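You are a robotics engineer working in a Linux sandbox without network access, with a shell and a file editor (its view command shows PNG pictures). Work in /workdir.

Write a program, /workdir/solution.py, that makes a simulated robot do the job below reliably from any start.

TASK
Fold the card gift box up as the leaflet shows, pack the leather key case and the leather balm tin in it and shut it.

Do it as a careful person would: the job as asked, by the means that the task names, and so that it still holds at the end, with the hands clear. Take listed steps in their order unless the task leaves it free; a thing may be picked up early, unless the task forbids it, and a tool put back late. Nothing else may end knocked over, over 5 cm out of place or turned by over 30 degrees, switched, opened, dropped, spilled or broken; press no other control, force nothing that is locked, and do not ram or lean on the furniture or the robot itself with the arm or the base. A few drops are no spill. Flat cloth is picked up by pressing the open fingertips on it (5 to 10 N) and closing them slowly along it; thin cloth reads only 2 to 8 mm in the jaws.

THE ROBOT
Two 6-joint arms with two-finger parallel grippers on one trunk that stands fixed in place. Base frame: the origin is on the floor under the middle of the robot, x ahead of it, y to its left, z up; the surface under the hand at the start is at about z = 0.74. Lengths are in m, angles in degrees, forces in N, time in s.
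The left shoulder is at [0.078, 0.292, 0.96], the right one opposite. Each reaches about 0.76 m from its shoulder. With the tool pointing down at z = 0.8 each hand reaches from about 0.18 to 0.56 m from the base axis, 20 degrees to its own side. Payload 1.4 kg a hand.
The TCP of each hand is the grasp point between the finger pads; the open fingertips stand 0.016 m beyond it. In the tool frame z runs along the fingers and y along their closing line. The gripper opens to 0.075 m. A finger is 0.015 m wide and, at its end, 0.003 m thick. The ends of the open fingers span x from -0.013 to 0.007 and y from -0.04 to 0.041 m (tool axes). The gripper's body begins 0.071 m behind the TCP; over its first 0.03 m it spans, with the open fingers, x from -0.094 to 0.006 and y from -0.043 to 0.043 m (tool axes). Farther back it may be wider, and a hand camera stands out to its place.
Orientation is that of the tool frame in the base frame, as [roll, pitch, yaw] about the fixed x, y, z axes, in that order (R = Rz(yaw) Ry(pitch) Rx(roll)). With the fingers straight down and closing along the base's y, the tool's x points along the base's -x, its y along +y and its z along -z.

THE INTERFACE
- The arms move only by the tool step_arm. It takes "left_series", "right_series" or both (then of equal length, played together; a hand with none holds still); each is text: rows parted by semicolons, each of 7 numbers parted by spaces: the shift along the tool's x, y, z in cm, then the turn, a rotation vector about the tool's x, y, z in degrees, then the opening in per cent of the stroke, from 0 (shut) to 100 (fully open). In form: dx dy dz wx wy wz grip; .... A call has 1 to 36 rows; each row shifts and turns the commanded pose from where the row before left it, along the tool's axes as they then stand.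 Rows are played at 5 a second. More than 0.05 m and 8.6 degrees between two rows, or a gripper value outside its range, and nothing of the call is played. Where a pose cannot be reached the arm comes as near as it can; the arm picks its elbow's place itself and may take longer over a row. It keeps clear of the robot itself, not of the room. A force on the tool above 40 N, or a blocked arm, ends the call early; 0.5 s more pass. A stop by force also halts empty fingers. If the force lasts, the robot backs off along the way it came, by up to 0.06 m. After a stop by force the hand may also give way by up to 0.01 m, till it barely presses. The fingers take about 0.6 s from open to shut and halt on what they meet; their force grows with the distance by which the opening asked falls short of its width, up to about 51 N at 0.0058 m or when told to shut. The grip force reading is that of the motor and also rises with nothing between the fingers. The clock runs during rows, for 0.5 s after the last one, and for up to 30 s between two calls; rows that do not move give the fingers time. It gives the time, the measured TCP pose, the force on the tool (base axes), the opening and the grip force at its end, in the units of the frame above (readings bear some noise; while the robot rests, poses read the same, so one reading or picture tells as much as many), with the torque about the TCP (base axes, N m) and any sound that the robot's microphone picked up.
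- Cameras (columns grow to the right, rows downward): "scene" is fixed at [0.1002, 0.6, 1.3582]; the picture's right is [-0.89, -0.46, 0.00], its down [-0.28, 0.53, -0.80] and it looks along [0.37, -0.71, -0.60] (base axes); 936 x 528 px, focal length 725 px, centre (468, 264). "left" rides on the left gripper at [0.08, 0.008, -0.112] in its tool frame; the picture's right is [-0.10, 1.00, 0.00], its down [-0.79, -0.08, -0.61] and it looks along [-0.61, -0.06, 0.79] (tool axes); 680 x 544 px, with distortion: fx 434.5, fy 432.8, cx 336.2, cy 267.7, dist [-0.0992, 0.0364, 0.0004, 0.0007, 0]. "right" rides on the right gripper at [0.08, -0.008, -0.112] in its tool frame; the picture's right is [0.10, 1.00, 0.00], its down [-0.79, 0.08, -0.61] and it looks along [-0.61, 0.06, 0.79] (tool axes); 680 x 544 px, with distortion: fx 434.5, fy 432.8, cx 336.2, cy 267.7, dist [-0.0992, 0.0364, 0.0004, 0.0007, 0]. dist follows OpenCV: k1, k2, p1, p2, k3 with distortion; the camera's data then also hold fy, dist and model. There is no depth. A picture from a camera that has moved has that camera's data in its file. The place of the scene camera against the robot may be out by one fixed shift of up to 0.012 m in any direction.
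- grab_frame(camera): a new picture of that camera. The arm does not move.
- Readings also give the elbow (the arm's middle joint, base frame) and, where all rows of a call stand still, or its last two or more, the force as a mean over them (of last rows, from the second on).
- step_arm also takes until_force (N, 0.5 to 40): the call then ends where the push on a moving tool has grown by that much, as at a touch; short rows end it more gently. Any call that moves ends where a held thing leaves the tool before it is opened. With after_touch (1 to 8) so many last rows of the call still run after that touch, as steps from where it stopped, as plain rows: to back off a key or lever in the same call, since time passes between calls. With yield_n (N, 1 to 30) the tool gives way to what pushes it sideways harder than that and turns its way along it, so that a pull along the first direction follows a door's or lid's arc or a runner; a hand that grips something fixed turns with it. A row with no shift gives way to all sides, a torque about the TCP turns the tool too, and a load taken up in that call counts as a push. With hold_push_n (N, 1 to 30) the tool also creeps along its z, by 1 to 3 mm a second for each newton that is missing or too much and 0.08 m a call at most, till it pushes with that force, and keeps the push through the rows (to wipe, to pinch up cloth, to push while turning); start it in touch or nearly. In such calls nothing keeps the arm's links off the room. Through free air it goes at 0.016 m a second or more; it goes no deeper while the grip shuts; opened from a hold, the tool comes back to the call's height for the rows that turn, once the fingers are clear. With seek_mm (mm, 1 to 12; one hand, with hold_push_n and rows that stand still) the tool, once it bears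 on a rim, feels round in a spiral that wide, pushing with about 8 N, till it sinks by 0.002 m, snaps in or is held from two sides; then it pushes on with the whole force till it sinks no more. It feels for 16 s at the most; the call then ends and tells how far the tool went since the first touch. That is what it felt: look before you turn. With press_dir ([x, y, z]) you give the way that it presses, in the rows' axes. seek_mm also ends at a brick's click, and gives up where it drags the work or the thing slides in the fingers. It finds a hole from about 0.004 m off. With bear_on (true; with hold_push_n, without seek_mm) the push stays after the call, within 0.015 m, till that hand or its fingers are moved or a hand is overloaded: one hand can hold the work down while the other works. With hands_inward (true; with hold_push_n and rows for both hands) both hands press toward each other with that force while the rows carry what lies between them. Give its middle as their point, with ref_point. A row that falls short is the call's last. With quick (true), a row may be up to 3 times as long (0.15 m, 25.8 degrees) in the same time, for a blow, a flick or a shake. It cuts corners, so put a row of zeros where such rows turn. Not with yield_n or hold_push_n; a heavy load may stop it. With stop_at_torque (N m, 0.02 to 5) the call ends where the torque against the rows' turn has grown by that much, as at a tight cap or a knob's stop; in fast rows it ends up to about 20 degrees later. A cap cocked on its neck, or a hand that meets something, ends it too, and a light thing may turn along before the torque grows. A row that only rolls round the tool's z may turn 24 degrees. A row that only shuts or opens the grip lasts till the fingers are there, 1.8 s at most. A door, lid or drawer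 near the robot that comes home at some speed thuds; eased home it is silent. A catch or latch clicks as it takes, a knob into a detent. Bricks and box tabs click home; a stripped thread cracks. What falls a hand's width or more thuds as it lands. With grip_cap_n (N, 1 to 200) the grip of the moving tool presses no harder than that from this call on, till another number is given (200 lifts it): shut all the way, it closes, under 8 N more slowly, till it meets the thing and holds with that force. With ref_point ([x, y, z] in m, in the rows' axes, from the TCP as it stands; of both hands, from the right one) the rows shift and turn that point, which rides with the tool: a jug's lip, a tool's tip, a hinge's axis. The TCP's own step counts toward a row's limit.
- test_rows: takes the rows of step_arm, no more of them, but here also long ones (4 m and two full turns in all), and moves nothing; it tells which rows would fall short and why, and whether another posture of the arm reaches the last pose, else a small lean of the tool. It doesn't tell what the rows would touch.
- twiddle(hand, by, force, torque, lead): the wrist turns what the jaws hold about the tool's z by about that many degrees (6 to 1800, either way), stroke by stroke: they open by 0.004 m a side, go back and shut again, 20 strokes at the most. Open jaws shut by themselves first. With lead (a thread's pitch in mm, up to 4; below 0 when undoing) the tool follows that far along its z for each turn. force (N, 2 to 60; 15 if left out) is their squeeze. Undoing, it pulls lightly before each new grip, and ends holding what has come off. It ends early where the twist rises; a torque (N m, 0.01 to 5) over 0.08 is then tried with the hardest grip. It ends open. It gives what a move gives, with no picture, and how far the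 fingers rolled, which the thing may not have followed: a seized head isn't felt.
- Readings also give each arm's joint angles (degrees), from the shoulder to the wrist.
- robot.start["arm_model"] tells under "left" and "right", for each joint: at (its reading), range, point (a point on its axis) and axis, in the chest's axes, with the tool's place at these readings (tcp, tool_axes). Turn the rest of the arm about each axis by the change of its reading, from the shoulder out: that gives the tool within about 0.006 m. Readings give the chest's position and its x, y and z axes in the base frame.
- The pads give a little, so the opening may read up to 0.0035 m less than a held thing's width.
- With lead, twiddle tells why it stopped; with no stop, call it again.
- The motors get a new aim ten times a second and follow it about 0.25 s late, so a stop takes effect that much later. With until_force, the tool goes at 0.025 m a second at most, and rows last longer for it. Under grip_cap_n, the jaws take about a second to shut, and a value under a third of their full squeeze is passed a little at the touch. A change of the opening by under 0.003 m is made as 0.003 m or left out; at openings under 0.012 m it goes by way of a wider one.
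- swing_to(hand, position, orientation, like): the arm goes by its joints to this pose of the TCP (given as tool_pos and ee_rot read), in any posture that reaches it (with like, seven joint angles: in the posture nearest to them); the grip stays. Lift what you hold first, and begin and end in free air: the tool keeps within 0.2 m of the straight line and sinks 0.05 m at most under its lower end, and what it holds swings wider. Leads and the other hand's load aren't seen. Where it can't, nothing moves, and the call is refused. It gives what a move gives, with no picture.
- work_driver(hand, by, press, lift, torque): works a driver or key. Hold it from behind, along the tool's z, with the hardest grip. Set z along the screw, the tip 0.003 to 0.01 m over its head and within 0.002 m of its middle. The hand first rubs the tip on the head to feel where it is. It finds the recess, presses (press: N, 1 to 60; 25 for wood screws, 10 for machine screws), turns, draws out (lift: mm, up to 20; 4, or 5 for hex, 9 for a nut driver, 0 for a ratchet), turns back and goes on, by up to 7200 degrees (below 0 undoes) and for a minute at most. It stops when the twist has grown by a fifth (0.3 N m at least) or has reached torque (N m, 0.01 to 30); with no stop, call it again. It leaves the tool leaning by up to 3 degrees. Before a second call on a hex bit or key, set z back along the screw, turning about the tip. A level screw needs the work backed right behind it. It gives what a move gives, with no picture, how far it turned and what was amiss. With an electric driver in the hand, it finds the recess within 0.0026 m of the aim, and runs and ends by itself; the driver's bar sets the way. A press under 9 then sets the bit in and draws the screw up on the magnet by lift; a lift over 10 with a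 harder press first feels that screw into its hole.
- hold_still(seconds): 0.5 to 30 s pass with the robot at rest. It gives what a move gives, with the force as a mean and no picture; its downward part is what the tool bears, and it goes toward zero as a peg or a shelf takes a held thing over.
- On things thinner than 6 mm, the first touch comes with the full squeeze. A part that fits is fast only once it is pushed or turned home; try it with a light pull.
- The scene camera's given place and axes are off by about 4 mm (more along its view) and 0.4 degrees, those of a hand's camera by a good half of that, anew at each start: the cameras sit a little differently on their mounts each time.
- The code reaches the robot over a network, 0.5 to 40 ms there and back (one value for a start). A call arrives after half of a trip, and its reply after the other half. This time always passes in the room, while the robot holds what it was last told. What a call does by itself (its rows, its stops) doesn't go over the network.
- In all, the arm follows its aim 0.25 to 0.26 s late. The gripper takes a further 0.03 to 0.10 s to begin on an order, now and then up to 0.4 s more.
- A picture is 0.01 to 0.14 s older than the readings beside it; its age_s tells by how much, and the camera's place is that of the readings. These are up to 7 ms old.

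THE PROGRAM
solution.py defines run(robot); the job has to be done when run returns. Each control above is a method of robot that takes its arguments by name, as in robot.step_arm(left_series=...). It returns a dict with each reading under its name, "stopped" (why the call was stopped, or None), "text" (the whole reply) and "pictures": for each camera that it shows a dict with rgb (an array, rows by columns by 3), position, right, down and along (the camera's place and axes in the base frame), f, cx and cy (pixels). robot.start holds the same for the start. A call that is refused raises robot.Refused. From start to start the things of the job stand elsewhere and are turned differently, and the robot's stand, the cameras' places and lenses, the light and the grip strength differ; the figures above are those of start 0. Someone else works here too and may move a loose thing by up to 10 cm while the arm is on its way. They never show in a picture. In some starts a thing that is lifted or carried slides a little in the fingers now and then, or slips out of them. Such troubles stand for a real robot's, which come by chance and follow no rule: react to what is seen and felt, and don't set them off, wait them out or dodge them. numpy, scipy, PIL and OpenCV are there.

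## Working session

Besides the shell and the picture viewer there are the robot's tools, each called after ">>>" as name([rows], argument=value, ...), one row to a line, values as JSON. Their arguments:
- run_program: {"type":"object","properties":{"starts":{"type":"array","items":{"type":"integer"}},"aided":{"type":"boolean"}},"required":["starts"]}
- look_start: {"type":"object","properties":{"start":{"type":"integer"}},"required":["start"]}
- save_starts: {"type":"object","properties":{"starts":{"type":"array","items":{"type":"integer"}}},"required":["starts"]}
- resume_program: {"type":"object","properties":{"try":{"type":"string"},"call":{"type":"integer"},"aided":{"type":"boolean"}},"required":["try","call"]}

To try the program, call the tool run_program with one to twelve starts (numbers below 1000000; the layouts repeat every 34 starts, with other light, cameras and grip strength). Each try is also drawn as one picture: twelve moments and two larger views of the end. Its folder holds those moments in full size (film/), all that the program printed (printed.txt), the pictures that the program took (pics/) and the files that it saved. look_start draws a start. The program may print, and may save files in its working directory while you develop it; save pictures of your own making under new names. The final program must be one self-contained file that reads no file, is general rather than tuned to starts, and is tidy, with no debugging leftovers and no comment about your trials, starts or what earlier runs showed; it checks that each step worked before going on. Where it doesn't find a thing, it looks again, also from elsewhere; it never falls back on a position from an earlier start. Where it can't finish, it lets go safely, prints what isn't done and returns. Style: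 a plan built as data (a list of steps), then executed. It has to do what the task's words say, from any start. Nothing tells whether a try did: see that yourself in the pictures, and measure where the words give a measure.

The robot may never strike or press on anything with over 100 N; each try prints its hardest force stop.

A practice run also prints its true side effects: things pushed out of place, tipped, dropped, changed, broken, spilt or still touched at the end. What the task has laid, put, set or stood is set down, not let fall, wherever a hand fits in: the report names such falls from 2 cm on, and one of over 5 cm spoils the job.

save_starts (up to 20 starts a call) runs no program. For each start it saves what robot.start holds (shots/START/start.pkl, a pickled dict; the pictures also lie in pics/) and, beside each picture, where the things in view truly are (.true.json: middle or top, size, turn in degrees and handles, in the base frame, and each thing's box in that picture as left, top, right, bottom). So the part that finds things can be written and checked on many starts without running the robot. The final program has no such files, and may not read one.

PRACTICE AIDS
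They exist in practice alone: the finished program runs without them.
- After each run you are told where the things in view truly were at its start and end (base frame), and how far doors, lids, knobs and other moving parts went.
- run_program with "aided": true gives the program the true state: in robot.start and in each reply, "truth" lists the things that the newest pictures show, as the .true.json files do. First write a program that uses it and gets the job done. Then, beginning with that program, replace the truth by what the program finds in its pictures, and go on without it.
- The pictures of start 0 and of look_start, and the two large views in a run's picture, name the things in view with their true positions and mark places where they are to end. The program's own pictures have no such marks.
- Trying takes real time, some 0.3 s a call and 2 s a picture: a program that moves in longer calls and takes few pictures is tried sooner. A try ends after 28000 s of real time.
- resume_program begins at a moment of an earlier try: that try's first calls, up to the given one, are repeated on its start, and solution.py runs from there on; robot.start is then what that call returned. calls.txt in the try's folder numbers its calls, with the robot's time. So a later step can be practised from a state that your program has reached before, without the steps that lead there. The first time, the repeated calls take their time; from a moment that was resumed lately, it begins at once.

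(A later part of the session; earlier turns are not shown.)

```bash
cd /workdir && ls src && wc -l src/*.py && ls runs | tail -14
```

```text
a_geo.py
b_arm.py
c_box.py
d_see.py
e_find.py
f_job.py
g_meet.py
h_job.py
z_dev.py
   109 src/a_geo.py
   292 src/b_arm.py
    87 src/c_box.py
   258 src/d_see.py
   208 src/e_find.py
   290 src/f_job.py
   162 src/g_meet.py
   815 src/h_job.py
   127 src/z_dev.py
  2348 total
061_start235
062_start174
063_start201
063_start300
063_start301
063_start303
063_start310
063_start312
063_start314
063_start317
063_start319
063_start322
063_start324
063_start327
```

```bash
cd /workdir && cat src/h_job.py
```

```text
# ---------------------------------------------------------------- the job

# Where the middle of the panel that the box rests on lies for a piece of work.
# x counts from the line along which work is done; inside is the least that it keeps from the table's edge.
Lie = namedtuple('Lie', 'x y yaw inside resting', defaults=['base'])
CLEAR = 45.0            # how far a hand draws back to be clear of a wall
TURNS_INSIDE = 100.0    # how far from the table's edge the box need be while it is turned


def require(condition, complaint):
    if not condition:
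        raise Failure(complaint)


class Job(Bench):

    # ------------------------------------------------------------ moving the box

    @property
    def line(self):
        """How far ahead work is done: in good reach and short of the leaflet."""
        leaflet = carry(self.table.leaflet, [(0, LEAFLET_WIDTH / 2, 0), (0, -LEAFLET_WIDTH / 2, 0)])[:, 0].min()
        return min(400, leaflet - 175)

    def off_leaflet(self, box):
        lack = max(15 - to_leaflet(self.table, box.corners()).min(), 0)
        return box.at(pose(-lack / cos(LEAFLET_LEAN) * self.table.leaflet[:3, 0]) @ box.place)

    def lying(self, lie):
        x = max(self.line + lie.x, self.table.near + lie.inside)
        place = box_at(x, lie.y, lie.yaw) @ shift(y=-MIDDLES[lie.resting])
        return self.off_leaflet(self.box.at(place, lie.resting))

    def over_edge(self, box):
        """The box rocked back as far as a flat front ear needs to pass over the table's edge without catching on it."""
        ears = ['front ear' + name[-1] for name in SIDES if box.angles[name] < 45]
        inside = min((carry(box.panels()[name], OUTLINES[name])[:, 0].max() - self.table.near for name in ears), default=np.inf)
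        return rocked_back(box, np.interp(inside, (20, 45), (6, 0)))

    def take_wall(self, arm, name, how):
        T = by_wall(self.box, name, how)
        self.rig.play(self.travel(arm, T @ shift(z=-CLEAR), 50).wait(1).to(T, step=14).to(gap=0, rows=4), grip_cap_n=SQUEEZE)
        require(1 < arm.gap < 13, 'the %s hand has missed the wall' % arm.side)

    def carry_box(self, arm, path):
        """Slides and tips the box, which the hand holds, through the lies of a path."""
        way, held = Way(arm), inv(self.box.panels()['base']) @ arm.aim.pose
        level = abs(path[-1].panels()['base'][2, 2] - self.box.panels()['base'][2, 2]) < 0.01
        for box in path[1:]:
            way.add(box.panels()['base'] @ held, push=-1.5 * Z * level)
        self.box = path[-1]
        self.rig.play(way.wait(2), carrying=True)

    def let_go(self, arm):
        self.rig.play(Way(arm).to(push=0 * Z, rows=2).wait(3, 45).to(arm.aim.pose @ shift(z=-CLEAR)))

    def path_to(self, lie):
        """The lies on the way to one. The box is turned in good reach, and drawn there first if the turn is wide."""
        yaw, stops = yaw_of(self.box.place), [self.box]
        handy = lie._replace(inside=min(lie.inside, TURNS_INSIDE - 8 * min(self.attempt, 2)))
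        for stop, wider_than in ((handy._replace(yaw=yaw), 60), (handy, 15)):
            if abs(wrap(lie.yaw - yaw)) > wider_than and not any(
                    lies_near(self.lying(stop), box, 10) for box in (stops[-1], self.lying(lie))):
                stops.append(self.lying(stop))
        stops.append(self.lying(lie))
        return [self.box] + [self.off_leaflet(box) for leg in zip(stops, stops[1:]) for box in lies_between(*leg)]

    def stretch(self, arm, grip, path, enough):
        """Up to which lie of a path the hand can take the box with enough room, if it holds a wall so."""
        last = 0
        for k, box in enumerate(path):
            T, rocked = by_wall(box, *grip), by_wall(self.over_edge(box), *grip)
            clear = self.room(arm, T @ shift(z=-CLEAR)) > enough / 2
            if min(self.room(arm, T), self.room(arm, rocked)) < enough or not (clear or k):
                break
            last = k if clear else last
        return last

    def longest_go(self, holds, path):
        """The hand and grip that take the box farthest along a path, and the lies that they take it through."""
        for enough in (8, 1):
            best, last = None, 0
            for hold in holds:
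                reached = self.stretch(*hold, path, enough)
                if reached > last:
                    best, last = hold, reached
                if last == len(path) - 1:
                    break
            if best:
                return *best, path[:last + 1]
        raise Failure('no hand reaches a wall')

    def bring(self, lie, slack=25.0):
        """Takes the box by an upright wall and moves it, in as many goes as the reach asks, till it lies so."""
        walls = ['front'] if self.box.angles['inner'] > 60 else [name for name in SIDES if self.box.angles[name] > 70]
        holds = [(arm, (name, how)) for how in ways_across((0, 12, -12, 24, 36), (0, 15, -15, 35, -35))
                 for name in walls if fits_in(name, how) for arm in (self.left, self.right)]
        for _ in range(6):
            goal = self.lying(lie)
            short = (goal.middle - self.box.middle)[0] * (self.box.middle[0] < self.table.near + lie.inside)
            if lies_near(self.box, goal, slack) and short < 8:
                return
            path = self.path_to(lie)
            arm, grip, go = self.longest_go(holds, path)
            self.park(self.other(arm))
            self.take_wall(arm, *grip)
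            self.carry_box(arm, [go[0], *map(self.over_edge, go), go[-1]])
            self.let_go(arm)
            if len(go) < len(path):
                self.inspect(arm)
        raise Failure('the box does not get to its place')

    def stances(self, arm, spot):
        home = homeward(arm, carry(self.box.place, (*spot, 0)))
        return [(spot, home + by, dip) for dip in (0, 12, 24, 36) for by in (0, 30, -30, 60, -60, 90, -90)]

    def pin(self, arm, stances, beside, force):
        """Pins the card to the table with shut fingertips, clear of the poses that the other hand will take."""
        stance = self.choose(arm, stances, lambda stance: [standing(self.box, *stance) @ shift(z=-back)
                                                           for back in (0, 75)], beside)
        T = standing(self.box, *stance)
        self.rig.play(self.travel(arm, T @ shift(z=-75), 0).to(pose(8 * Z) @ T, step=20))
        self.rig.settle(arm, within=2)
        self.rig.play(Way(arm).to(T, rows=2).to(push=-force * Z, rows=3))

    def unpin(self, arm):
        self.rig.play(Way(arm).to(push=0 * Z, rows=3).to(arm.aim.pose @ shift(z=-75)))

    def drag(self, arm, run):
        """Slides the flat blank along under the open fingertips."""
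        stances = [stance for spot in ((0, 0), (0, 90), (0, -90), (0, 180)) for stance in self.stances(arm, spot)]
        stance = self.choose(arm, sorted(stances, key=lambda stance: stance[2]), lambda stance: [
            pose(by) @ standing(self.box, *stance) for by in (0 * run, run)])
        T = standing(self.box, *stance)
        self.park(self.other(arm))
        self.rig.play(self.travel(arm, pose(12 * Z) @ T, STROKE).to(T, rows=2).to(push=-12 * Z, rows=3)
                      .to(push=3.5 * unit(run) - 12 * Z, rows=2).by(run, step=12).wait(1))
        lack = np.clip((arm.aim.pose - arm.pose)[:3, 3] @ unit(run), 0, 35)
        self.rig.play(Way(arm).by(lack * unit(run), step=12).wait(1))
        arm.stay()
        self.rig.play(Way(arm).add(push=-8 * Z).to(push=0 * Z, rows=3).by(30 * Z))
        self.box = self.box.at(pose(run) @ self.box.place)

    # ------------------------------------------------------------ the sides, the wings and the flap

    def prise(self, arm, name, how):
        """Pins the parent with one finger and rolls the panel's edge up with the other, so that it stays a little raised."""
        def rolled(roll, gap, lift=0.0):
            T = at_crease(frame, how, roll, -back + (gap / 2 + 1) * cos(roll), (gap / 2 + 1) * sin(roll) + lift)
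            pinned = carry(frame, (how[2], -back + 12 * (roll < 0), 0)) - T[:3, 3]
            push = -frame[:3, 1:3] @ (2, 23 - 3 * (self.attempt % 2))
            return T, np.r_[push, np.cross(pinned, push)]

        frame, length, angle = self.box.crease(name), length_of(name), self.box.angles[name]
        back = min(STROKE - 10 - length, 16)
        wide, above = back + length + 10, 6 + length * sin(angle)
        self.rig.play(self.travel(arm, rolled(-2.3, wide, above + 19)[0], wide).to(rolled(-2.3, wide, above)[0], step=8))
        self.rig.settle(arm)
        T, push = rolled(-2.3, wide)
        self.rig.play(Way(arm).to(T, step=4).to(push=push, rows=3).wait(2))
        for _ in range(2):
            T, push = rolled(-2.3, back + length * cos(angle))
            self.rig.play(Way(arm).to(T, 0, push, rows=3).wait(3), grip_cap_n=13)
            if arm.gap < length - 4:
                break
            back = np.clip(arm.gap - length * cos(angle), 1, 22)
            way, wide = Way(arm), min(back + length + 8, STROKE)
            for roll in steps(-2.3, 20, 4):
                T, push = rolled(roll, back * cos(roll) + np.sqrt(length**2 - (back * sin(roll))**2))
                way.add(T, 0, push)
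            self.rig.play(way.wait(6))
            if arm.gap < length - 8:
                break
            angle = 0.45 * (angle + 27)
            way = Way(arm)
            for roll in (20, 20, 15, 9, 3, -2.3):
                T, push = rolled(roll, wide)
                way.add(T, wide, push)
            self.rig.play(way.wait(1))
        self.rig.play(Way(arm).to(gap=arm.gap + 6, push=0 * Z, rows=4).by(30 * Z), grip_cap_n=SQUEEZE)
        self.box = self.box.bent({name: angle})

    def stand_up(self, arm, name, how):
        """Shuts the fingers on a raised panel: its edge stays on the outer finger while the inner one climbs it."""
        def astride(bent, lift=0.0):
            climbed = length - bite / sin(min(bent, max(angle, 65)))
            gap = (length - climbed) * cos(bent)
            return at_crease(frame, how, 0, climbed * cos(bent) + gap / 2, climbed * sin(bent) + lift), gap

        frame, length, angle = self.box.crease(name), length_of(name), self.box.angles[name]
        bite = length * sin(min(angle, 18))
        T, gap = astride(angle)
        self.rig.play(self.travel(arm, astride(angle, bite + 12)[0], min(gap + 28, STROKE)))
        self.rig.settle(arm, within=1.5)
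        way = Way(arm).to(T, step=7).wait(1).to(push=-8 * frame[:3, 2] * (angle < 19), rows=3)
        for opening in steps(way.last.gap, gap, 5):
            way.add(gap=opening)
        for bent in np.geomspace(angle, 90, 17)[1:]:
            T, gap = astride(bent)
            way.add(T, max(gap - 5, 0), -7 * frame[:3, 2])
        self.rig.play(way.to(gap=0, rows=2).to(push=-3 * frame[:3, 2], rows=2).wait(3))
        require(1 < arm.gap < 10, 'the %s has not come up' % name)

    def overbend(self, arm, name, how, peak):
        """Holds an upright panel so far over that it springs back to where it is wanted.

        Tells whether the fingers held it far enough from the crease to get there.
        """
        frame, length, rest = self.box.crease(name), length_of(name), max(KEPT * peak, 87)
        grip = np.clip(carry(inv(frame), arm.pose[:3, 3])[2], length - 24, length - 8)
        way = Way(arm).to(by_faces(frame, how, 90, grip), rows=2).wait(2)
        for bent in steps(90, peak + 2, 6):
            way.add(*bending(frame, how, bent, peak, grip, length))
        self.rig.play(way.wait(2))
        self.rig.rest(5)
        way = Way(arm)
        for bent in steps(peak + 2, rest, 6):
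            way.add(*bending(frame, how, bent, peak, grip, length)[:2], -2 * frame[:3, 2])
        self.rig.play(way.wait(1).to(gap=45, push=0 * Z, rows=3).to(by_faces(frame, how, rest, length + 15)))
        self.box = self.box.bent({name: KEPT * peak})
        return grip > 26.5

    def ways_to_fold(self, box, name):
        """The ways to set the fingers across a crease in which the inner one has the table well under it.

        Those come last in which the outer one may catch on the table's edge.
        """
        def inside(how, out):
            return carry(frame, (how[2], out, 0))[0] - self.table.near

        frame = box.crease(name)
        ways = ways_across((10, 0, 20, -10, 30), (0,) if name.startswith('wing') else (0, 25, -25))
        return sorted((how for how in ways if inside(how, -16) > 22), key=lambda how: -20 < inside(how, length_of(name) + 10) < 12)

    def fold_up(self, arm, name, peak):
        """Folds a side, a wing or the flap up where the box lies."""
        def grip():
            return self.choose(arm, self.ways_to_fold(self.box, name), lambda how: folding(self.box, name, how, peak),
                               enough=18)

        heading = yaw_of(self.box.crease(name)) + grip()[0]
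        self.inspect(arm, [name], heading, 6)
        for _ in range(3):
            if self.box.angles[name] < 14.5:
                self.prise(arm, name, grip())
                least = self.box.angles[name] - (5 if name in SIDES else 2)
                self.inspect(arm, [name], heading, 6)
                self.box = self.box.bent({name: np.clip(self.box.angles[name], least, 17)})
        require(self.box.angles[name] > 11, 'the edge of the %s does not lift' % name)
        for _ in range(2):
            how = grip()
            self.stand_up(arm, name, how)
            well_held = self.overbend(arm, name, how, peak)
            self.inspect(arm, [name], heading)
            if well_held and self.box.angles[name] > KEPT * peak - 9:
                return
        raise Failure('the %s has sprung back' % name)

    def handiest_side(self, box, peak):
        """The hand and the side that are best for each other as the blank lies, and the room that they have.

        A side that has been raised already goes first.
        """
        names = [name for name in SIDES if box.angles[name] > 10] or SIDES
        rooms = {(arm, name): self.roomiest(arm, self.ways_to_fold(box, name)[:18],
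                                            lambda how: folding(box, name, how, peak), enough=20)[1]
                 for arm in (self.right, self.left) for name in names}
        best = max(rooms, key=lambda pair: min(rooms[pair], 20))
        return *best, rooms[best]

    def place_to_fold(self, peak):
        """The nearest lie of the blank that leaves ample room to fold a side, else the best; with the hand and its room."""
        x, y = self.box.place[:2, 3]
        line, best = max(self.line, self.table.near + 92), (None, None, -np.inf)
        runs = [np.array([line + dx - x, to - y, 0]) for dx in (50, 30, 0, -30) for to in range(-200, 61, 65)]
        for run in sorted(runs, key=norm):
            box = self.off_leaflet(self.box.at(pose(run) @ self.box.place))
            arm, _, room = self.handiest_side(box, peak)
            if room > best[2]:
                best = box, arm, room
            if room >= 20:
< truncated lines 282-553 >
... - 12 * unit(run) for end in (0, 1, -1)]
        touches = {arm: [hand_pose(top, homeward(arm, top) + by, dip)
                         for dip in (20, 35, 45, 51) for top in tops for by in (0, 20, -20)] for arm in (self.left, self.right)}
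        arm = max(touches, key=lambda arm: min(self.roomiest(arm, touches[arm], lambda T: [T])[1], 12))
        T = self.choose(arm, touches[arm], lambda T: [T, pose(run) @ T])
        self.park(self.other(arm))
        self.rig.play(self.travel(arm, pose(12 * Z) @ T, 0).to(T, rows=2).to(push=-6 * Z, rows=3).by(run, step=10).wait(1)
                      .to(push=0 * Z, rows=3).by(30 * Z))
        self.things[name] = pose(run) @ place

    def within_reach(self, name):
        """Finds a thing, and draws it nearer till the left hand can take it."""
        place = self.find(name)
        for _ in range(2):
            if self.roomiest(self.left, self.grips_on(name), lambda how: [around(place, how)], enough=6)[1] < 6:
                self.draw_near(name)
                place = self.find(name)
        return place

    def lay_flat(self, arm):
        """Slides the key case, which stands on its edge between the fingers, into good reach and pushes it over outward."""
        inward, across = (shoulder(arm.side) - arm.pose[:3, 3]) * (1, 1, 0), unit(arm.pose[:3, 1] * (1, 1, 0))
        way = Way(arm).by(np.clip(norm(inward) - 480, 0, 90) * unit(inward), step=10).wait(3, 50).by(30 * Z, step=10)
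        self.rig.play(way.by(-50 * np.sign(across @ inward) * across, step=8).wait(1).by(40 * Z))

    def take(self, name, how):
        arm, place = self.left, self.things[name]
        self.rig.play(self.travel(arm, around(place, how, 35), STROKE))
        self.rig.settle(arm, within=1.5)
        self.rig.play(Way(arm).to(around(place, how), step=10).wait(1))
        require(arm.lack < 9, 'a finger has landed on the %s' % name)
        self.rig.play(Way(arm).to(gap=0, rows=6), grip_cap_n=25)
        if name == 'key case' and abs(arm.gap - THINGS[name].height) < 4:
            self.lay_flat(arm)
            raise Failure('the key case stood on its edge')
        require(abs(arm.gap - THINGS[name].width) < 9, 'the %s is not between the fingers' % name)

    def put_aside(self, name, x):
        """Slides a thing to the left, out of the way of the box; over the other one it is lifted."""
        arm, start = self.left, self.within_reach(name)
        if start[1, 3] > 340 and abs(start[0, 3] - self.table.near) > 45:
            return
        others = [(other, place) for other, place in self.things.items() if other != name]

        def free(place, margin):
            outline = carry(place, block(*np.outer(THINGS[name][:2], np.linspace(-0.5, 0.5, 5)), [0]))
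            return all(to_thing(*other, outline).min() > margin for other in others)

        x, y = max(340, self.table.near + 55) + x, np.clip(self.table.left - 55, 345, 375)
        goals = [on_table(x + by, y, 0 if name == 'key case' else yaw_of(start)) for by in (0, 30, 60, 100, 150)]
        goal = next((goal for goal in goals if free(goal, 18)), goals[-1])

        def ends(option):
            (askew, dip, roll), end = option
            square = 180 * round(askew / 180) if name == 'key case' else askew
            return around(start, (askew, dip, roll)), around(goal @ turn(Z, end), (square, dip, roll))

        option = self.choose(arm, [(how, end) for how in self.grips_on(name) for end in (0, 180, 25, -25, 155, -155)], ends)
        self.take(name, option[0])
        first, last = ends(option)
        clear = all(free(blend(start, goal @ turn(Z, 180 * round(wrap(yaw_of(start) - yaw_of(goal)) / 180)), share), 12)
                    for share in steps(0.15, 1, 0.1))
        lift = (3 if clear else 28) * Z
        self.things[name] = goal @ turn(Z, option[1])
        self.rig.play(Way(arm).by(lift, step=10).swing(pose(lift) @ last, step=20).to(last, step=10).wait(2), carrying=True)
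        self.rig.play(Way(arm).to(gap=STROKE, rows=3).by(50 * Z), grip_cap_n=SQUEEZE)
        require(self.find(name)[1, 3] > 320, 'the %s has not come along' % name)

    def is_packed(self, name):
        x, y, _ = carry(inv(self.box.place), self.things[name][:3, 3])
        return abs(x) < 65 and abs(y) < 45

    def pack(self, name, spot):
        """Lifts a thing over the wall and sets it down on a spot of the base, the key case with its length from front to back."""
        arm = self.left
        start = self.find(name)
        if self.is_packed(name):
            return
        goal = self.box.place @ shift(*spot, CARD / 2)
        grips = self.grips_on(name, (0, 10, 20, 30), (0,))

        def poses(option):
            how, end = option
            return [around(start, how), around(start, how, 64), around(goal, (end, *how[1:]), 62), around(goal, (end, *how[1:]))]

        option = self.choose(arm, [(how, end) for how in grips for end in (90, 270)], poses)
        self.take(name, option[0])
        _, lifted, above, down = poses(option)
        self.rig.play(Way(arm).to(lifted, step=20).swing(above, step=30), carrying=True)
        self.things[name] = goal @ turn(Z, 90)
        self.rig.settle(arm, within=1.5)
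        self.rig.play(Way(arm).to(pose(5 * Z) @ down, step=15).to(down, push=-2 * Z, rows=3).wait(1), carrying=True)
        require(arm.lack < 12, 'the %s does not go in' % name)
        self.rig.play(Way(arm).to(gap=arm.gap + 10, push=0 * Z, rows=4).by(85 * Z, step=20), grip_cap_n=SQUEEZE)
        self.find(name, CARD)
        require(self.is_packed(name), 'the %s is not in the box' % name)

    # ------------------------------------------------------------ shutting

    def on_arc(self, arm):
        """How far from the lid's hinge the fingertips are, and how far the lid under them has swung."""
        _, y, z = carry(inv(self.box.place), arm.pose[:3, 3]) - LID_HINGE
        return np.hypot(y, z), bearing(y, z) % 360 + 1.5

    def follow_lid(self, arm, radius):
        """Takes the box to have slid with the fingertips that rest on its lid. Returns how far the lid has swung."""
        _, y, z = carry(inv(self.box.place), arm.pose[:3, 3]) - LID_HINGE
        self.box = self.box.at(self.box.place @ shift(y=y + np.sqrt(max(radius**2 - z**2, 0))))
        return self.on_arc(arm)[1]

    def lowering(self, arm, degrees):
        """The hand's aim when the lid under it has swung on by so much."""
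        tip = carry(self.box.place @ turn(X, degrees, LID_HINGE) @ inv(self.box.place), arm.aim.pose[:3, 3])
        return pose(tip, arm.aim.pose[:3, :3])

    def swing_lid(self, arm, how):
        outward, way = -self.box.place[:3, 1], Way(arm)
        for at in steps(BACK_RESTS, AJAR, 7):
            push = np.interp(at, (40, 90, 150), (0, 1.5, 3.5)) * (sin(at) * outward + cos(at) * Z)
            way.add(on_lid(self.box, how, at), push=push)
        self.rig.play(way.wait(2))
        for _ in range(3):
            if self.on_arc(arm)[1] < AJAR - 3:
                self.rig.play(Way(arm).to(self.lowering(arm, min(AJAR - self.on_arc(arm)[1], 8)), rows=2).wait(1))
        require(abs(self.on_arc(arm)[1] - AJAR) < 9, 'the lid does not swing over')
        arm.stay()

    def tuck_flap(self, tucker, how, arm):
        """One hand bends the flap in behind the front wall, while the other presses the lid down till the flap is caught."""
        def lack():
            return (at_flap(self.box, how, swung, TUCKED) - tucker.pose)[:3, 3] @ -outward

        outward, (radius, swung) = -self.box.place[:3, 1], self.on_arc(arm)
        self.rig.play(Way(arm).add(push=0.6 * outward - 4 * Z),
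                      Way(tucker).wait(2).to(push=0 * Z, rows=3).to(at_front(self.box, how, -68, 59, 48))
                      .to(at_front(self.box, how, -102, 66, 30)).to(at_flap(self.box, how, swung, 55, 16)))
        self.rig.settle(tucker, within=1.5)
        swung = self.follow_lid(arm, radius)
        way = Way(tucker).to(at_flap(self.box, how, swung, 55), rows=2)
        for bent in steps(55, TUCKED, 7):
            way.add(at_flap(self.box, how, swung, bent), push=-np.interp(bent, (55, 85), (0, 4.5)) * outward)
        self.rig.play(way.wait(1), Way(arm).wait(2).to(push=2.5 * outward - 6.5 * Z, rows=6))
        for force in (8, 10, 12, 14, 16, 18):
            swung = self.follow_lid(arm, radius)
            for _ in range(2):
                if swung < 163 and lack() > 2.5:
                    self.rig.play(Way(tucker).by(-min(lack(), 8) * outward, rows=2).wait(1))
                    swung = self.follow_lid(arm, radius)
            if swung > 163:
                return radius
            require(lack() < 7, 'the flap does not bend in')
            arm.stay()
            self.rig.play(Way(arm).add(push=2.5 * outward - (force - 2) * Z)
                          .to(self.lowering(arm, 8), push=2.5 * outward - force * Z, rows=4).wait(1))
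        require(self.follow_lid(arm, radius) > 161, 'the flap does not go in')
        return radius

    def shut(self):
        """One hand swings the lid over and presses it home; the other pins the box, then tucks the flap in."""
        tucker, arm = self.left, self.right
        self.inspect(tucker, ['back', 'lid'], doubt=5)
        tuck = self.choose(tucker, ways_across((0, 10, -10, 20)), lambda how: [
            at_front(self.box, how, -62, 54, 45), at_flap(self.box, how, AJAR, 55, 16),
            at_flap(self.box, how, AJAR, TUCKED), at_front(self.box, how, -130, 110, 30)])
        how = self.choose(arm, ways_across((0, 10, -10, 20), (15, 0)), lambda how: [
            on_lid(self.box, how, BACK_RESTS, 20) @ shift(z=-100)] + [on_lid(self.box, how, at) for at in (BACK_RESTS, 90, 150, 180)])
        behind, above = on_lid(self.box, how, BACK_RESTS, 20), at_front(self.box, tuck, -62, 64, 45)
        self.rig.play(self.travel(tucker, above @ shift(z=-60), 0).to(above), self.travel(arm, behind @ shift(z=-100), 0))
        self.rig.settle(tucker)
        self.rig.play(Way(tucker).by(-10 * Z, rows=2).to(push=-16 * Z, rows=3), Way(arm).to(behind))
        self.swing_lid(arm, how)
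        radius = self.tuck_flap(tucker, tuck, arm)
        swung = self.follow_lid(arm, radius)
        arm.stay()
        tucker.stay()
        self.rig.play(Way(tucker).wait(1).to(at_front(self.box, tuck, -75, 70, 25), rows=3)
                      .to(at_front(self.box, tuck, -130, 110, 30)),
                      Way(arm).add(push=-7 * Z).wait(3).to(self.lowering(arm, 182 - swung), push=-11 * Z, rows=5).wait(2))
        self.rig.rest(5)
        self.follow_lid(arm, radius)
        self.rig.play(Way(arm).to(push=0 * Z, rows=5).by(30 * Z, step=8))
        self.box = self.box.bent({'back': 89, 'lid': 92, 'flap': 88})
        self.inspect(tucker, ['back', 'lid'], yaw_of(self.box.place))
        require(self.box.angles['back'] + self.box.angles['lid'] > 172, 'the lid has sprung open')

    # ------------------------------------------------------------ carrying out a plan

    def relieve(self, arm):
        arm.stay()
        arm.trim = np.zeros(6)
        self.rig.play(Way(arm).wait(2))

    def back_off(self, arm):
        way = Way(arm).wait(3, min(arm.gap + 25, STROKE) if arm.gap > 1 else 0)
        if self.box and arm.pose[2, 3] < TABLE + self.box.top:
            backs = np.linspace(60 + 130 * norm(arm.pose[:2, 2]), 0, 6)
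            way.to(next((T for T in (arm.pose @ shift(z=-back) for back in backs) if self.room(arm, T) > 0), arm.pose))
        self.rig.play(way, grip_cap_n=SQUEEZE)

    def withdraw(self):
        """Lets go of whatever the hands hold or press, and takes them out of the way."""
        for arm in (self.right, self.left):
            for act, hand in ((self.relieve, self.other(arm)), (self.relieve, arm), (self.back_off, arm), (self.park, arm)):
                try:
                    act(hand)
                except (Failure, self.rig.robot.Refused) as trouble:
                    print('While letting go: %s' % trouble)

    def carry_out(self, step):
        """Tries a step till it has worked, each time from what then shows. Tells whether it did."""
        for self.attempt in range(ATTEMPTS):
            try:
                if self.attempt and step.act is not Job.survey:
                    self.relocate(step.creases, self.left)
                step.act(self, **step.details)
                return True
            except (Failure, self.rig.robot.Refused) as trouble:
                print('Trying to %s: %s' % (step.what, trouble))
                self.withdraw()
        return False


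# ---------------------------------------------------------------- the plan

# creases names those that the step may leave at any angle if it goes wrong.
Step = namedtuple('Step', 'what act details creases', defaults=[{}, ()])
ATTEMPTS = 6
FRONT_EARS, BACK_EARS = ('front ear+', 'front ear-'), ('back ear+', 'back ear-')
ON_LID = Lie(-10, -60, 143, 92, 'back')

PLAN = [
    Step('find the blank, the leaflet and the things', Job.survey),
    Step('put the balm tin aside', Job.put_aside, dict(name='balm tin', x=0)),
    Step('put the key case aside', Job.put_aside, dict(name='key case', x=105)),
    Step('fold one side up', Job.fold_first_side, dict(peak=149), SIDES),
    Step('fold the other side up', Job.fold_second_side, dict(lie=Lie(0, -40, 128, 115), peak=149), SIDES),
    Step('turn the front ears in', Job.turn_ears, dict(
        side='left', ears=FRONT_EARS, lie=Lie(0, 75, 177, 50), spots=((0, 180), (0, 225), (0, 140)), peak=153), FRONT_EARS),
    Step('turn the back ears in', Job.turn_ears, dict(
        side='right', ears=BACK_EARS, lie=Lie(0, -135, 181, 50), spots=((0, -150), (0, -165)), peak=156), BACK_EARS),
    Step('raise the front wall', Job.raise_front, dict(lie=Lie(5, -30, 180, 60)), ('front',)),
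    Step('roll the front wall over the ears', Job.roll_front, {}, ('front',)),
    Step('press its tabs home', Job.lock_front),
    Step('raise the back wall', Job.raise_back, dict(lie=Lie(0, 10, 180, 60), then=ON_LID), ('back',)),
    Step('fold the near wing', Job.fold_on_lid, dict(side='right', name='wing+', lie=ON_LID, peak=160), ('wing+',)),
    Step('fold the far wing', Job.fold_on_lid, dict(side='right', name='wing-', lie=ON_LID, peak=160), ('wing-',)),
    Step('fold the flap', Job.fold_on_lid, dict(side='left', name='flap', lie=ON_LID, peak=104), ('flap',)),
    Step('stand the box on its base', Job.stand, dict(lie=Lie(0, 20, 180, 80)), ('back',)),
    Step('press the front wall square', Job.lock_front),
    Step('pack the key case', Job.pack, dict(name='key case', spot=(-36, 3))),
    Step('pack the balm tin', Job.pack, dict(name='balm tin', spot=(30, 3))),
    Step('shut the box', Job.shut, {}, ('back', 'lid')),
]


def run(robot):
    job = Job(robot)
    for number, step in enumerate(PLAN):
        if not job.carry_out(step):
            print('Not done: %s.' % '; '.join(later.what for later in PLAN[number:]))
            return
    job.withdraw()
    print('The box is folded, packed and shut.')
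```

```bash
cd /workdir && sed -n 280,556p src/h_job.py
```

```text
                best = box, arm, room
            if room >= 20:
                break
        return best

    def fold_first_side(self, peak):
        """Drags the blank to where a hand has room to fold one of its sides, and folds that."""
        arm, name, room = self.handiest_side(self.box, peak)
        for _ in range(5):
            if room > 12:
                break
            goal, arm_there, room_there = self.place_to_fold(peak)
            if room > max(3, room_there - 3):
                break
            self.drag(arm_there, (goal.place - self.box.place)[:3, 3])
            self.hover(arm_there, carry(self.box.place, (0, 30, 0)), height=180)
            if not self.look(arm_there, [self.box], (30, 5), {}):
                self.relocate((), arm_there)
            arm, name, room = self.handiest_side(self.box, peak)
        self.fold_side(arm, name, peak)

    def fold_side(self, arm, name, peak):
        self.fold_up(arm, name, peak)
        self.box = self.box.bent({'front ear' + name[-1]: -10, 'back ear' + name[-1]: -10})

    def fold_second_side(self, lie, peak):
        if max(self.box.angles[name] for name in SIDES) < 75:
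            self.fold_first_side(peak)
        self.bring(lie)
        self.fold_side(self.right, min(SIDES, key=self.box.angles.get), peak)

    def fold_on_lid(self, side, name, lie, peak):
        self.bring(lie, 35)
        self.fold_up(self.rig.arms[side], name, peak)

    # ------------------------------------------------------------ the ears

    def turn_ear(self, arm, name, how, peak):
        angle, rest = self.box.angles[name], KEPT * peak
        self.rig.play(self.travel(arm, by_top_edge(self.box, name, how, angle, CLEAR), 36))
        self.rig.settle(arm)
        self.rig.play(Way(arm).to(by_top_edge(self.box, name, how, angle), step=12).to(gap=0, rows=4))
        require(1 < arm.gap < 7, 'the %s is not between the fingers' % name)
        way = Way(arm)
        for bent in steps(angle, peak, 8):
            way.add(by_top_edge(self.box, name, how, bent))
        self.rig.play(way.wait(2))
        self.rig.rest(5)
        way = Way(arm)
        for bent in steps(peak, rest, 8):
            way.add(by_top_edge(self.box, name, how, bent))
        self.rig.play(way.to(gap=30, rows=3).to(by_top_edge(self.box, name, how, rest, CLEAR), step=15))
        self.box = self.box.bent({name: rest})

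    def turn_ears(self, side, ears, lie, spots, peak):
        """One hand pins the blank at one of the spots while the other turns two ears in."""
        def poses(name, how):
            return [by_top_edge(self.box, name, how, *at) for at in ((-10, CLEAR), (50, 0), (92, CLEAR), (peak, 0))]

        arm = self.rig.arms[side]
        self.bring(lie)
        self.inspect(arm, SIDES + ears * (self.attempt > 0), doubt=5)
        grips = {name: self.choose(arm, ways_across((0, 10, -10, 20, -20, 30)), lambda how: poses(name, how))
                 for name in ears if self.box.angles[name] < 78}
        holder = self.other(arm)
        self.pin(holder, [stance for spot in spots for stance in self.stances(holder, spot)],
                 [arm.aim.pose] + [T for name, how in grips.items() for T in poses(name, how)], 16)
        for name, how in grips.items():
            self.turn_ear(arm, name, how, peak)
        self.unpin(holder)
        self.inspect(arm, ears)
        require(min(self.box.angles[name] for name in ears) > 75, 'an ear has sprung back')

    # ------------------------------------------------------------ the front wall

    @property
    def tabs_home(self):
        return self.rig.heard.count('click') >= 2

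    @property
    def rolled_in(self):
        return self.box.angles['front'] > (64 if self.tabs_home else 75)

    def raise_front(self, lie):
        """One hand lifts the box so that the other gets under the front wall, then holds it down while that is raised."""
        arm, holder = self.left, self.right
        if self.box.angles['front'] > 28:
            return
        self.bring(lie, 40 if self.attempt else 125)
        self.inspect(holder)
        goal = self.lying(lie)
        how = self.choose(arm, ways_across((0, 10, 20, -10), (50, 25, 0)),
                          lambda how: [rolling(goal, how, front, 0)[0] for front in (0, 40, 75)])
        holds = [held for held in ways_across((0, 12, -12, 24), (0, 15, 30)) if fits_in('side-', held)]
        held = self.choose(holder, holds, lambda held: [
            pose(lift * Z) @ by_wall(box, 'side-', held) for box in (self.box, goal) for lift in (0, 50)],
            [rolling(goal, how, 75, 10)[0]])
        self.take_wall(holder, 'side-', held)
        self.carry_box(holder, self.path_to(lie))
        under, outward = rolling(self.box, how, 0, 0)[0], -self.box.place[:3, 1]
        self.rig.play(Way(holder).by(50 * Z, push=0 * Z, step=15), self.travel(arm, pose(25 * outward + 8 * Z) @ under, 0),
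                      carrying=True)
        self.rig.settle(arm)
        self.rig.play(Way(arm).to(pose(20 * outward) @ under, push=-1 * Z, rows=2).to(under, step=8).wait(1))
        self.rig.play(Way(holder).by(-50 * Z, step=12).to(push=-14 * Z, rows=3).wait(1))
        way = Way(arm)
        for front in steps(8, 75, 4.5):
            way.add(*rolling(self.box, how, front, 10))
        self.rig.play(way.wait(1))
        self.rig.rest(3)
        way = Way(arm)
        for front in steps(75, 40, 8):
            way.add(rolling(self.box, how, front, 0, (75 - front) / 2)[0], push=0 * Z)
        self.rig.play(way.to(way.last.pose @ shift(z=-70)))
        self.let_go(holder)
        self.box = self.box.bent({'front': 39})
        self.inspect(arm, ['front'])
        require(self.box.angles['front'] > 25, 'the front wall has not come up')

    def roll_over(self, arm, how):
        """Pushes the front wall upright, rolls its upper part inward and shuts the fingers on both."""
        front, over = self.box.angles['front'], min(self.box.angles['top'] + self.box.angles['inner'], 95)
        frame, (T, gap, _) = self.box.crease('front'), rolling(self.box, how, front, over, 18)
        way = self.travel(arm, T @ shift(z=-70), gap).to(T, step=20).to(rolling(self.box, how, front, over)[0], step=8)
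        for angle in steps(front, 90, 7):
            way.add(*rolling(self.box, how, angle, max(over, 5)))
        self.rig.play(way.wait(1))
        for start, end in ((max(over, 5), 100), (100, 125), (125, 150)):
            way = Way(arm)
            for angle in steps(start, end, 5):
                way.add(*rolling(self.box, how, 90, angle))
            self.box = self.box.bent({'front': 52, 'top': 0.3 * end, 'inner': 0.25 * end})
            self.rig.play(way.wait(1))
        require(arm.lack < 22, 'the fingers do not get down beside the wall')
        way = Way(arm).to(at_crease(frame, how, 0, -16, 5), 36, -1 * Z, rows=3).wait(3)
        for gap in (30, 24, 18, 12):
            way.to(at_crease(frame, how, 0, 2 - gap / 2, 5), gap, rows=2).wait(2)
        self.box = self.box.bent({'top': 45, 'inner': 65})
        self.rig.play(way)

    def draw_down(self, arm, how):
        """Pinches the double wall and strokes down it, which draws the tabs into their slots."""
        frame = self.box.crease('front')
        for strokes in range(4):
            self.rig.play(Way(arm).wait(6, 0), grip_cap_n=28)
            if arm.gap > 11:
                arm.stay()
                self.rig.play(Way(arm).wait(3, arm.gap + 6).wait(6, 0), grip_cap_n=SQUEEZE)
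            require(6 < arm.gap < 13, 'the inner wall is not between the fingers')
            if self.tabs_home or strokes == 3:
                break
            height = carry(inv(frame), arm.pose[:3, 3])[2]
            way = Way(arm).to(at_crease(frame, how, 0, -2.5, max(height - 11, 6)), push=-14 * Z, rows=3)
            self.rig.play(way.to(push=-29 * Z, rows=10).wait(6))
            arm.stay()
            self.rig.play(Way(arm).add(push=-22 * Z).to(push=-4 * Z, rows=3).wait(1).wait(4, 14).to(push=0 * Z, rows=2)
                          .to(at_crease(frame, how, 0, -3.5, 25), rows=3).wait(2))
        self.box = self.box.at(self.box.place @ shift(y=-3.5 - carry(inv(frame), arm.pose[:3, 3])[1]))
        self.rig.play(Way(arm).to(gap=30, push=0 * Z, rows=4).by(75 * Z), grip_cap_n=SQUEEZE)

    def roll_front(self):
        """One hand pins the base while the other rolls the front wall over the ears, till its tabs hold it."""
        arm, holder = self.left, self.right
        if self.attempt:
            self.inspect(arm, FRONT, alike=[ROLLED_IN])
        else:
            self.rig.heard = ''
        if not self.rolled_in:
            how = self.choose(arm, ways_across((10, 0, 20, -10)), lambda how: [
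                rolling(self.box, how, *angles)[0] for angles in ((40, 0), (90, 0), (90, 60), (90, 120), (90, 150))])
            self.rig.play(self.travel(arm, pose(-90 * self.box.place[:3, 1]) @ rolling(self.box, how, 90, 0)[0]))
            self.pin(holder, [((0, 49), yaw_of(self.box.place) + 90 + by, dip) for dip in (42, 38, 45) for by in (0, 8, -8)],
                     [rolling(self.box, how, 90, 150)[0]], 26)
            self.roll_over(arm, how)
            self.draw_down(arm, how)
            self.unpin(holder)
            self.inspect(arm, ['front'], alike=[ROLLED_IN])
        require(self.rolled_in, 'the front wall has sprung open')
        self.box = self.box.bent(ROLLED_IN)

    def lock_front(self):
        """Feels for the double wall with the fingers, then presses it home from above."""
        arm, frame = self.left, self.box.crease('front')
        ways = [how for how in ways_across((0, 10, 20), [(0, 40, -40)[self.attempt % 3]]) if fits_in('front', how)]
        how = self.choose(arm, ways, lambda how: [at_crease(frame, how, 0, -4, up) for up in (6, 80)])
        self.rig.play(self.travel(arm, at_crease(frame, how, 0, -4, 70), 44).to(at_crease(frame, how, 0, -4, 25), step=12))
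        self.draw_down(arm, how)
        T = at_crease(self.box.crease('front'), how, 0, -6, 54)
        self.rig.play(Way(arm).wait(3, 0).to(pose(12 * Z) @ T).wait(1))
        self.rig.settle(arm)
        self.rig.play(Way(arm).to(T, rows=3).to(push=-26 * Z, rows=10).wait(2))
        require(arm.lack < 12, 'the fingers have slipped off the wall')
        self.rig.rest(5)
        self.rig.play(Way(arm).to(push=0 * Z, rows=4).by(40 * Z))
        require(self.tabs_home, 'the tabs have not clicked home')

    # ------------------------------------------------------------ the back wall

    def raise_back(self, lie, then):
        """One hand rocks the box forward, the other backs the wall while the box comes down again."""
        def rocked(share, back=None):
            tilt = turn(X, 50 * (1 - share), np.array([0, -68, -CARD / 2]))
            return level.at(level.place @ tilt).bent({'back': 92 * share if back is None else back})

        holder, arm = self.left, self.right
        if self.box.angles['back'] > 33:
            return
        self.inspect(holder)
        level = self.lying(lie)
        how = self.choose(arm, ways_across((0, 10, -10, 20, -20)), lambda how: [
            behind_wall(box, how) @ shift(z=-back) for box, back in (
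                (rocked(0), 190), (rocked(0), 0), (rocked(1), 0), (rocked(1, 53), 0), (rocked(1, 53), 160))])
        self.box = self.box.bent({'back': BACK_RESTS})
        tipped = self.lying(then)
        holds = [held for held in ways_across((0, 12, -12, 24), (0, 30, -30)) if fits_in('front', held)]
        held = self.choose(holder, holds, lambda held: [
            by_wall(box, 'front', held) @ shift(z=-back)
            for box, back in ((self.box, CLEAR), (level, 0), (rocked(0), 0), (tipped, 0), (tipped, CLEAR))])
        self.box = self.box.bent({'back': level.angles['back']})
        self.take_wall(holder, 'front', held)
        self.carry_box(holder, self.path_to(lie))
        way, behind = Way(holder), behind_wall(rocked(0), how, 12)
        for share in steps(1, 0, 0.1):
            way.add(by_wall(rocked(share, 0), 'front', held), push=-2 * Z)
        self.rig.play(way, self.travel(arm, behind @ shift(z=-190), 0), carrying=True)
        self.rig.play(Way(arm).to(behind))
        self.rig.settle(holder, arm, within=2)
        holding, pushing = Way(holder), Way(arm)
        for share in steps(0, 1, 0.045):
            box = rocked(share)
            push = 6 * share * box.panels()['back'][:3, 2]
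            holding.add(by_wall(box, 'front', held), push=-push - (2 + 6 * share) * Z)
            pushing.add(behind_wall(box, how), push=push)
        self.rig.play(holding.wait(1), pushing.wait(1))
        self.rig.rest(5)
        way = Way(arm)
        for back in steps(90, 53, 7):
            way.add(behind_wall(rocked(1, back), how, (90 - back) / 4), push=0 * Z)
        self.rig.play(way.to(way.last.pose @ shift(z=-160)), Way(holder).to(push=-2 * Z, rows=4))
        self.box = level.bent({'back': BACK_RESTS})
        self.park(arm)
        self.carry_box(holder, self.path_to(then))
        self.let_go(holder)
        self.inspect(arm, ['back'], doubt=8)
        require(self.box.angles['back'] > 30, 'the back wall has not stayed up')

    def stand(self, lie):
        self.inspect(self.left, ['back'], doubt=5)
        self.bring(lie)
        self.inspect(self.left, ['back'], doubt=5)
        require(self.box.resting == 'base', 'the box does not stand on its base')

    # ------------------------------------------------------------ the key case and the tin

    def clearance(self, name, T, gap=STROKE):
        """How far the fingertips of a hand that takes one thing stay from the other."""
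        tips = np.vstack([filled(carry(T, finger)) for finger in hand_parts('left', gap)[:2]])
        return min([to_thing(other, place, tips[tips[:, 2] < TABLE + 26]).min(initial=99)
                    for other, place in self.things.items() if other != name], default=99)

    def grips_on(self, name, dips=(0, 15, -15, 30, 40), rolls=(0, 10, -10)):
        """The ways to take a thing in which the fingers stay clear of the other one."""
        askews = (0, 30, -30, 60, -60, 90) if name == 'balm tin' else (0, 15, -15, 28, -28)
        grips = [(askew + flip, dip, roll) for roll in rolls for dip in dips for askew in askews for flip in (0, 180)]
        return [how for how in grips if self.clearance(name, around(self.things[name], how)) > 6]

    def draw_near(self, name):
        """Slides a thing toward the left shoulder, under the shut fingertips of the hand that reaches it best.

        They press on its far half, so that it doesn't tip.
        """
        place, (length, width, height, _) = self.things[name], THINGS[name]
        run = 65 * unit((shoulder('left') - place[:3, 3]) * (1, 1, 0))
        tops = [carry(place, (end * (length - width) / 2, 0, height + 3)) - 12 * unit(run) for end in (0, 1, -1)]
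        touches = {arm: [hand_pose(top, homeward(arm, top) + by, dip)
                         for dip in (20, 35, 45, 51) for top in tops for by in (0, 20, -20)] for arm in (self.left, self.right)}
        arm = max(touches, key=lambda arm: min(self.roomiest(arm, touches[arm], lambda T: [T])[1], 12))
```

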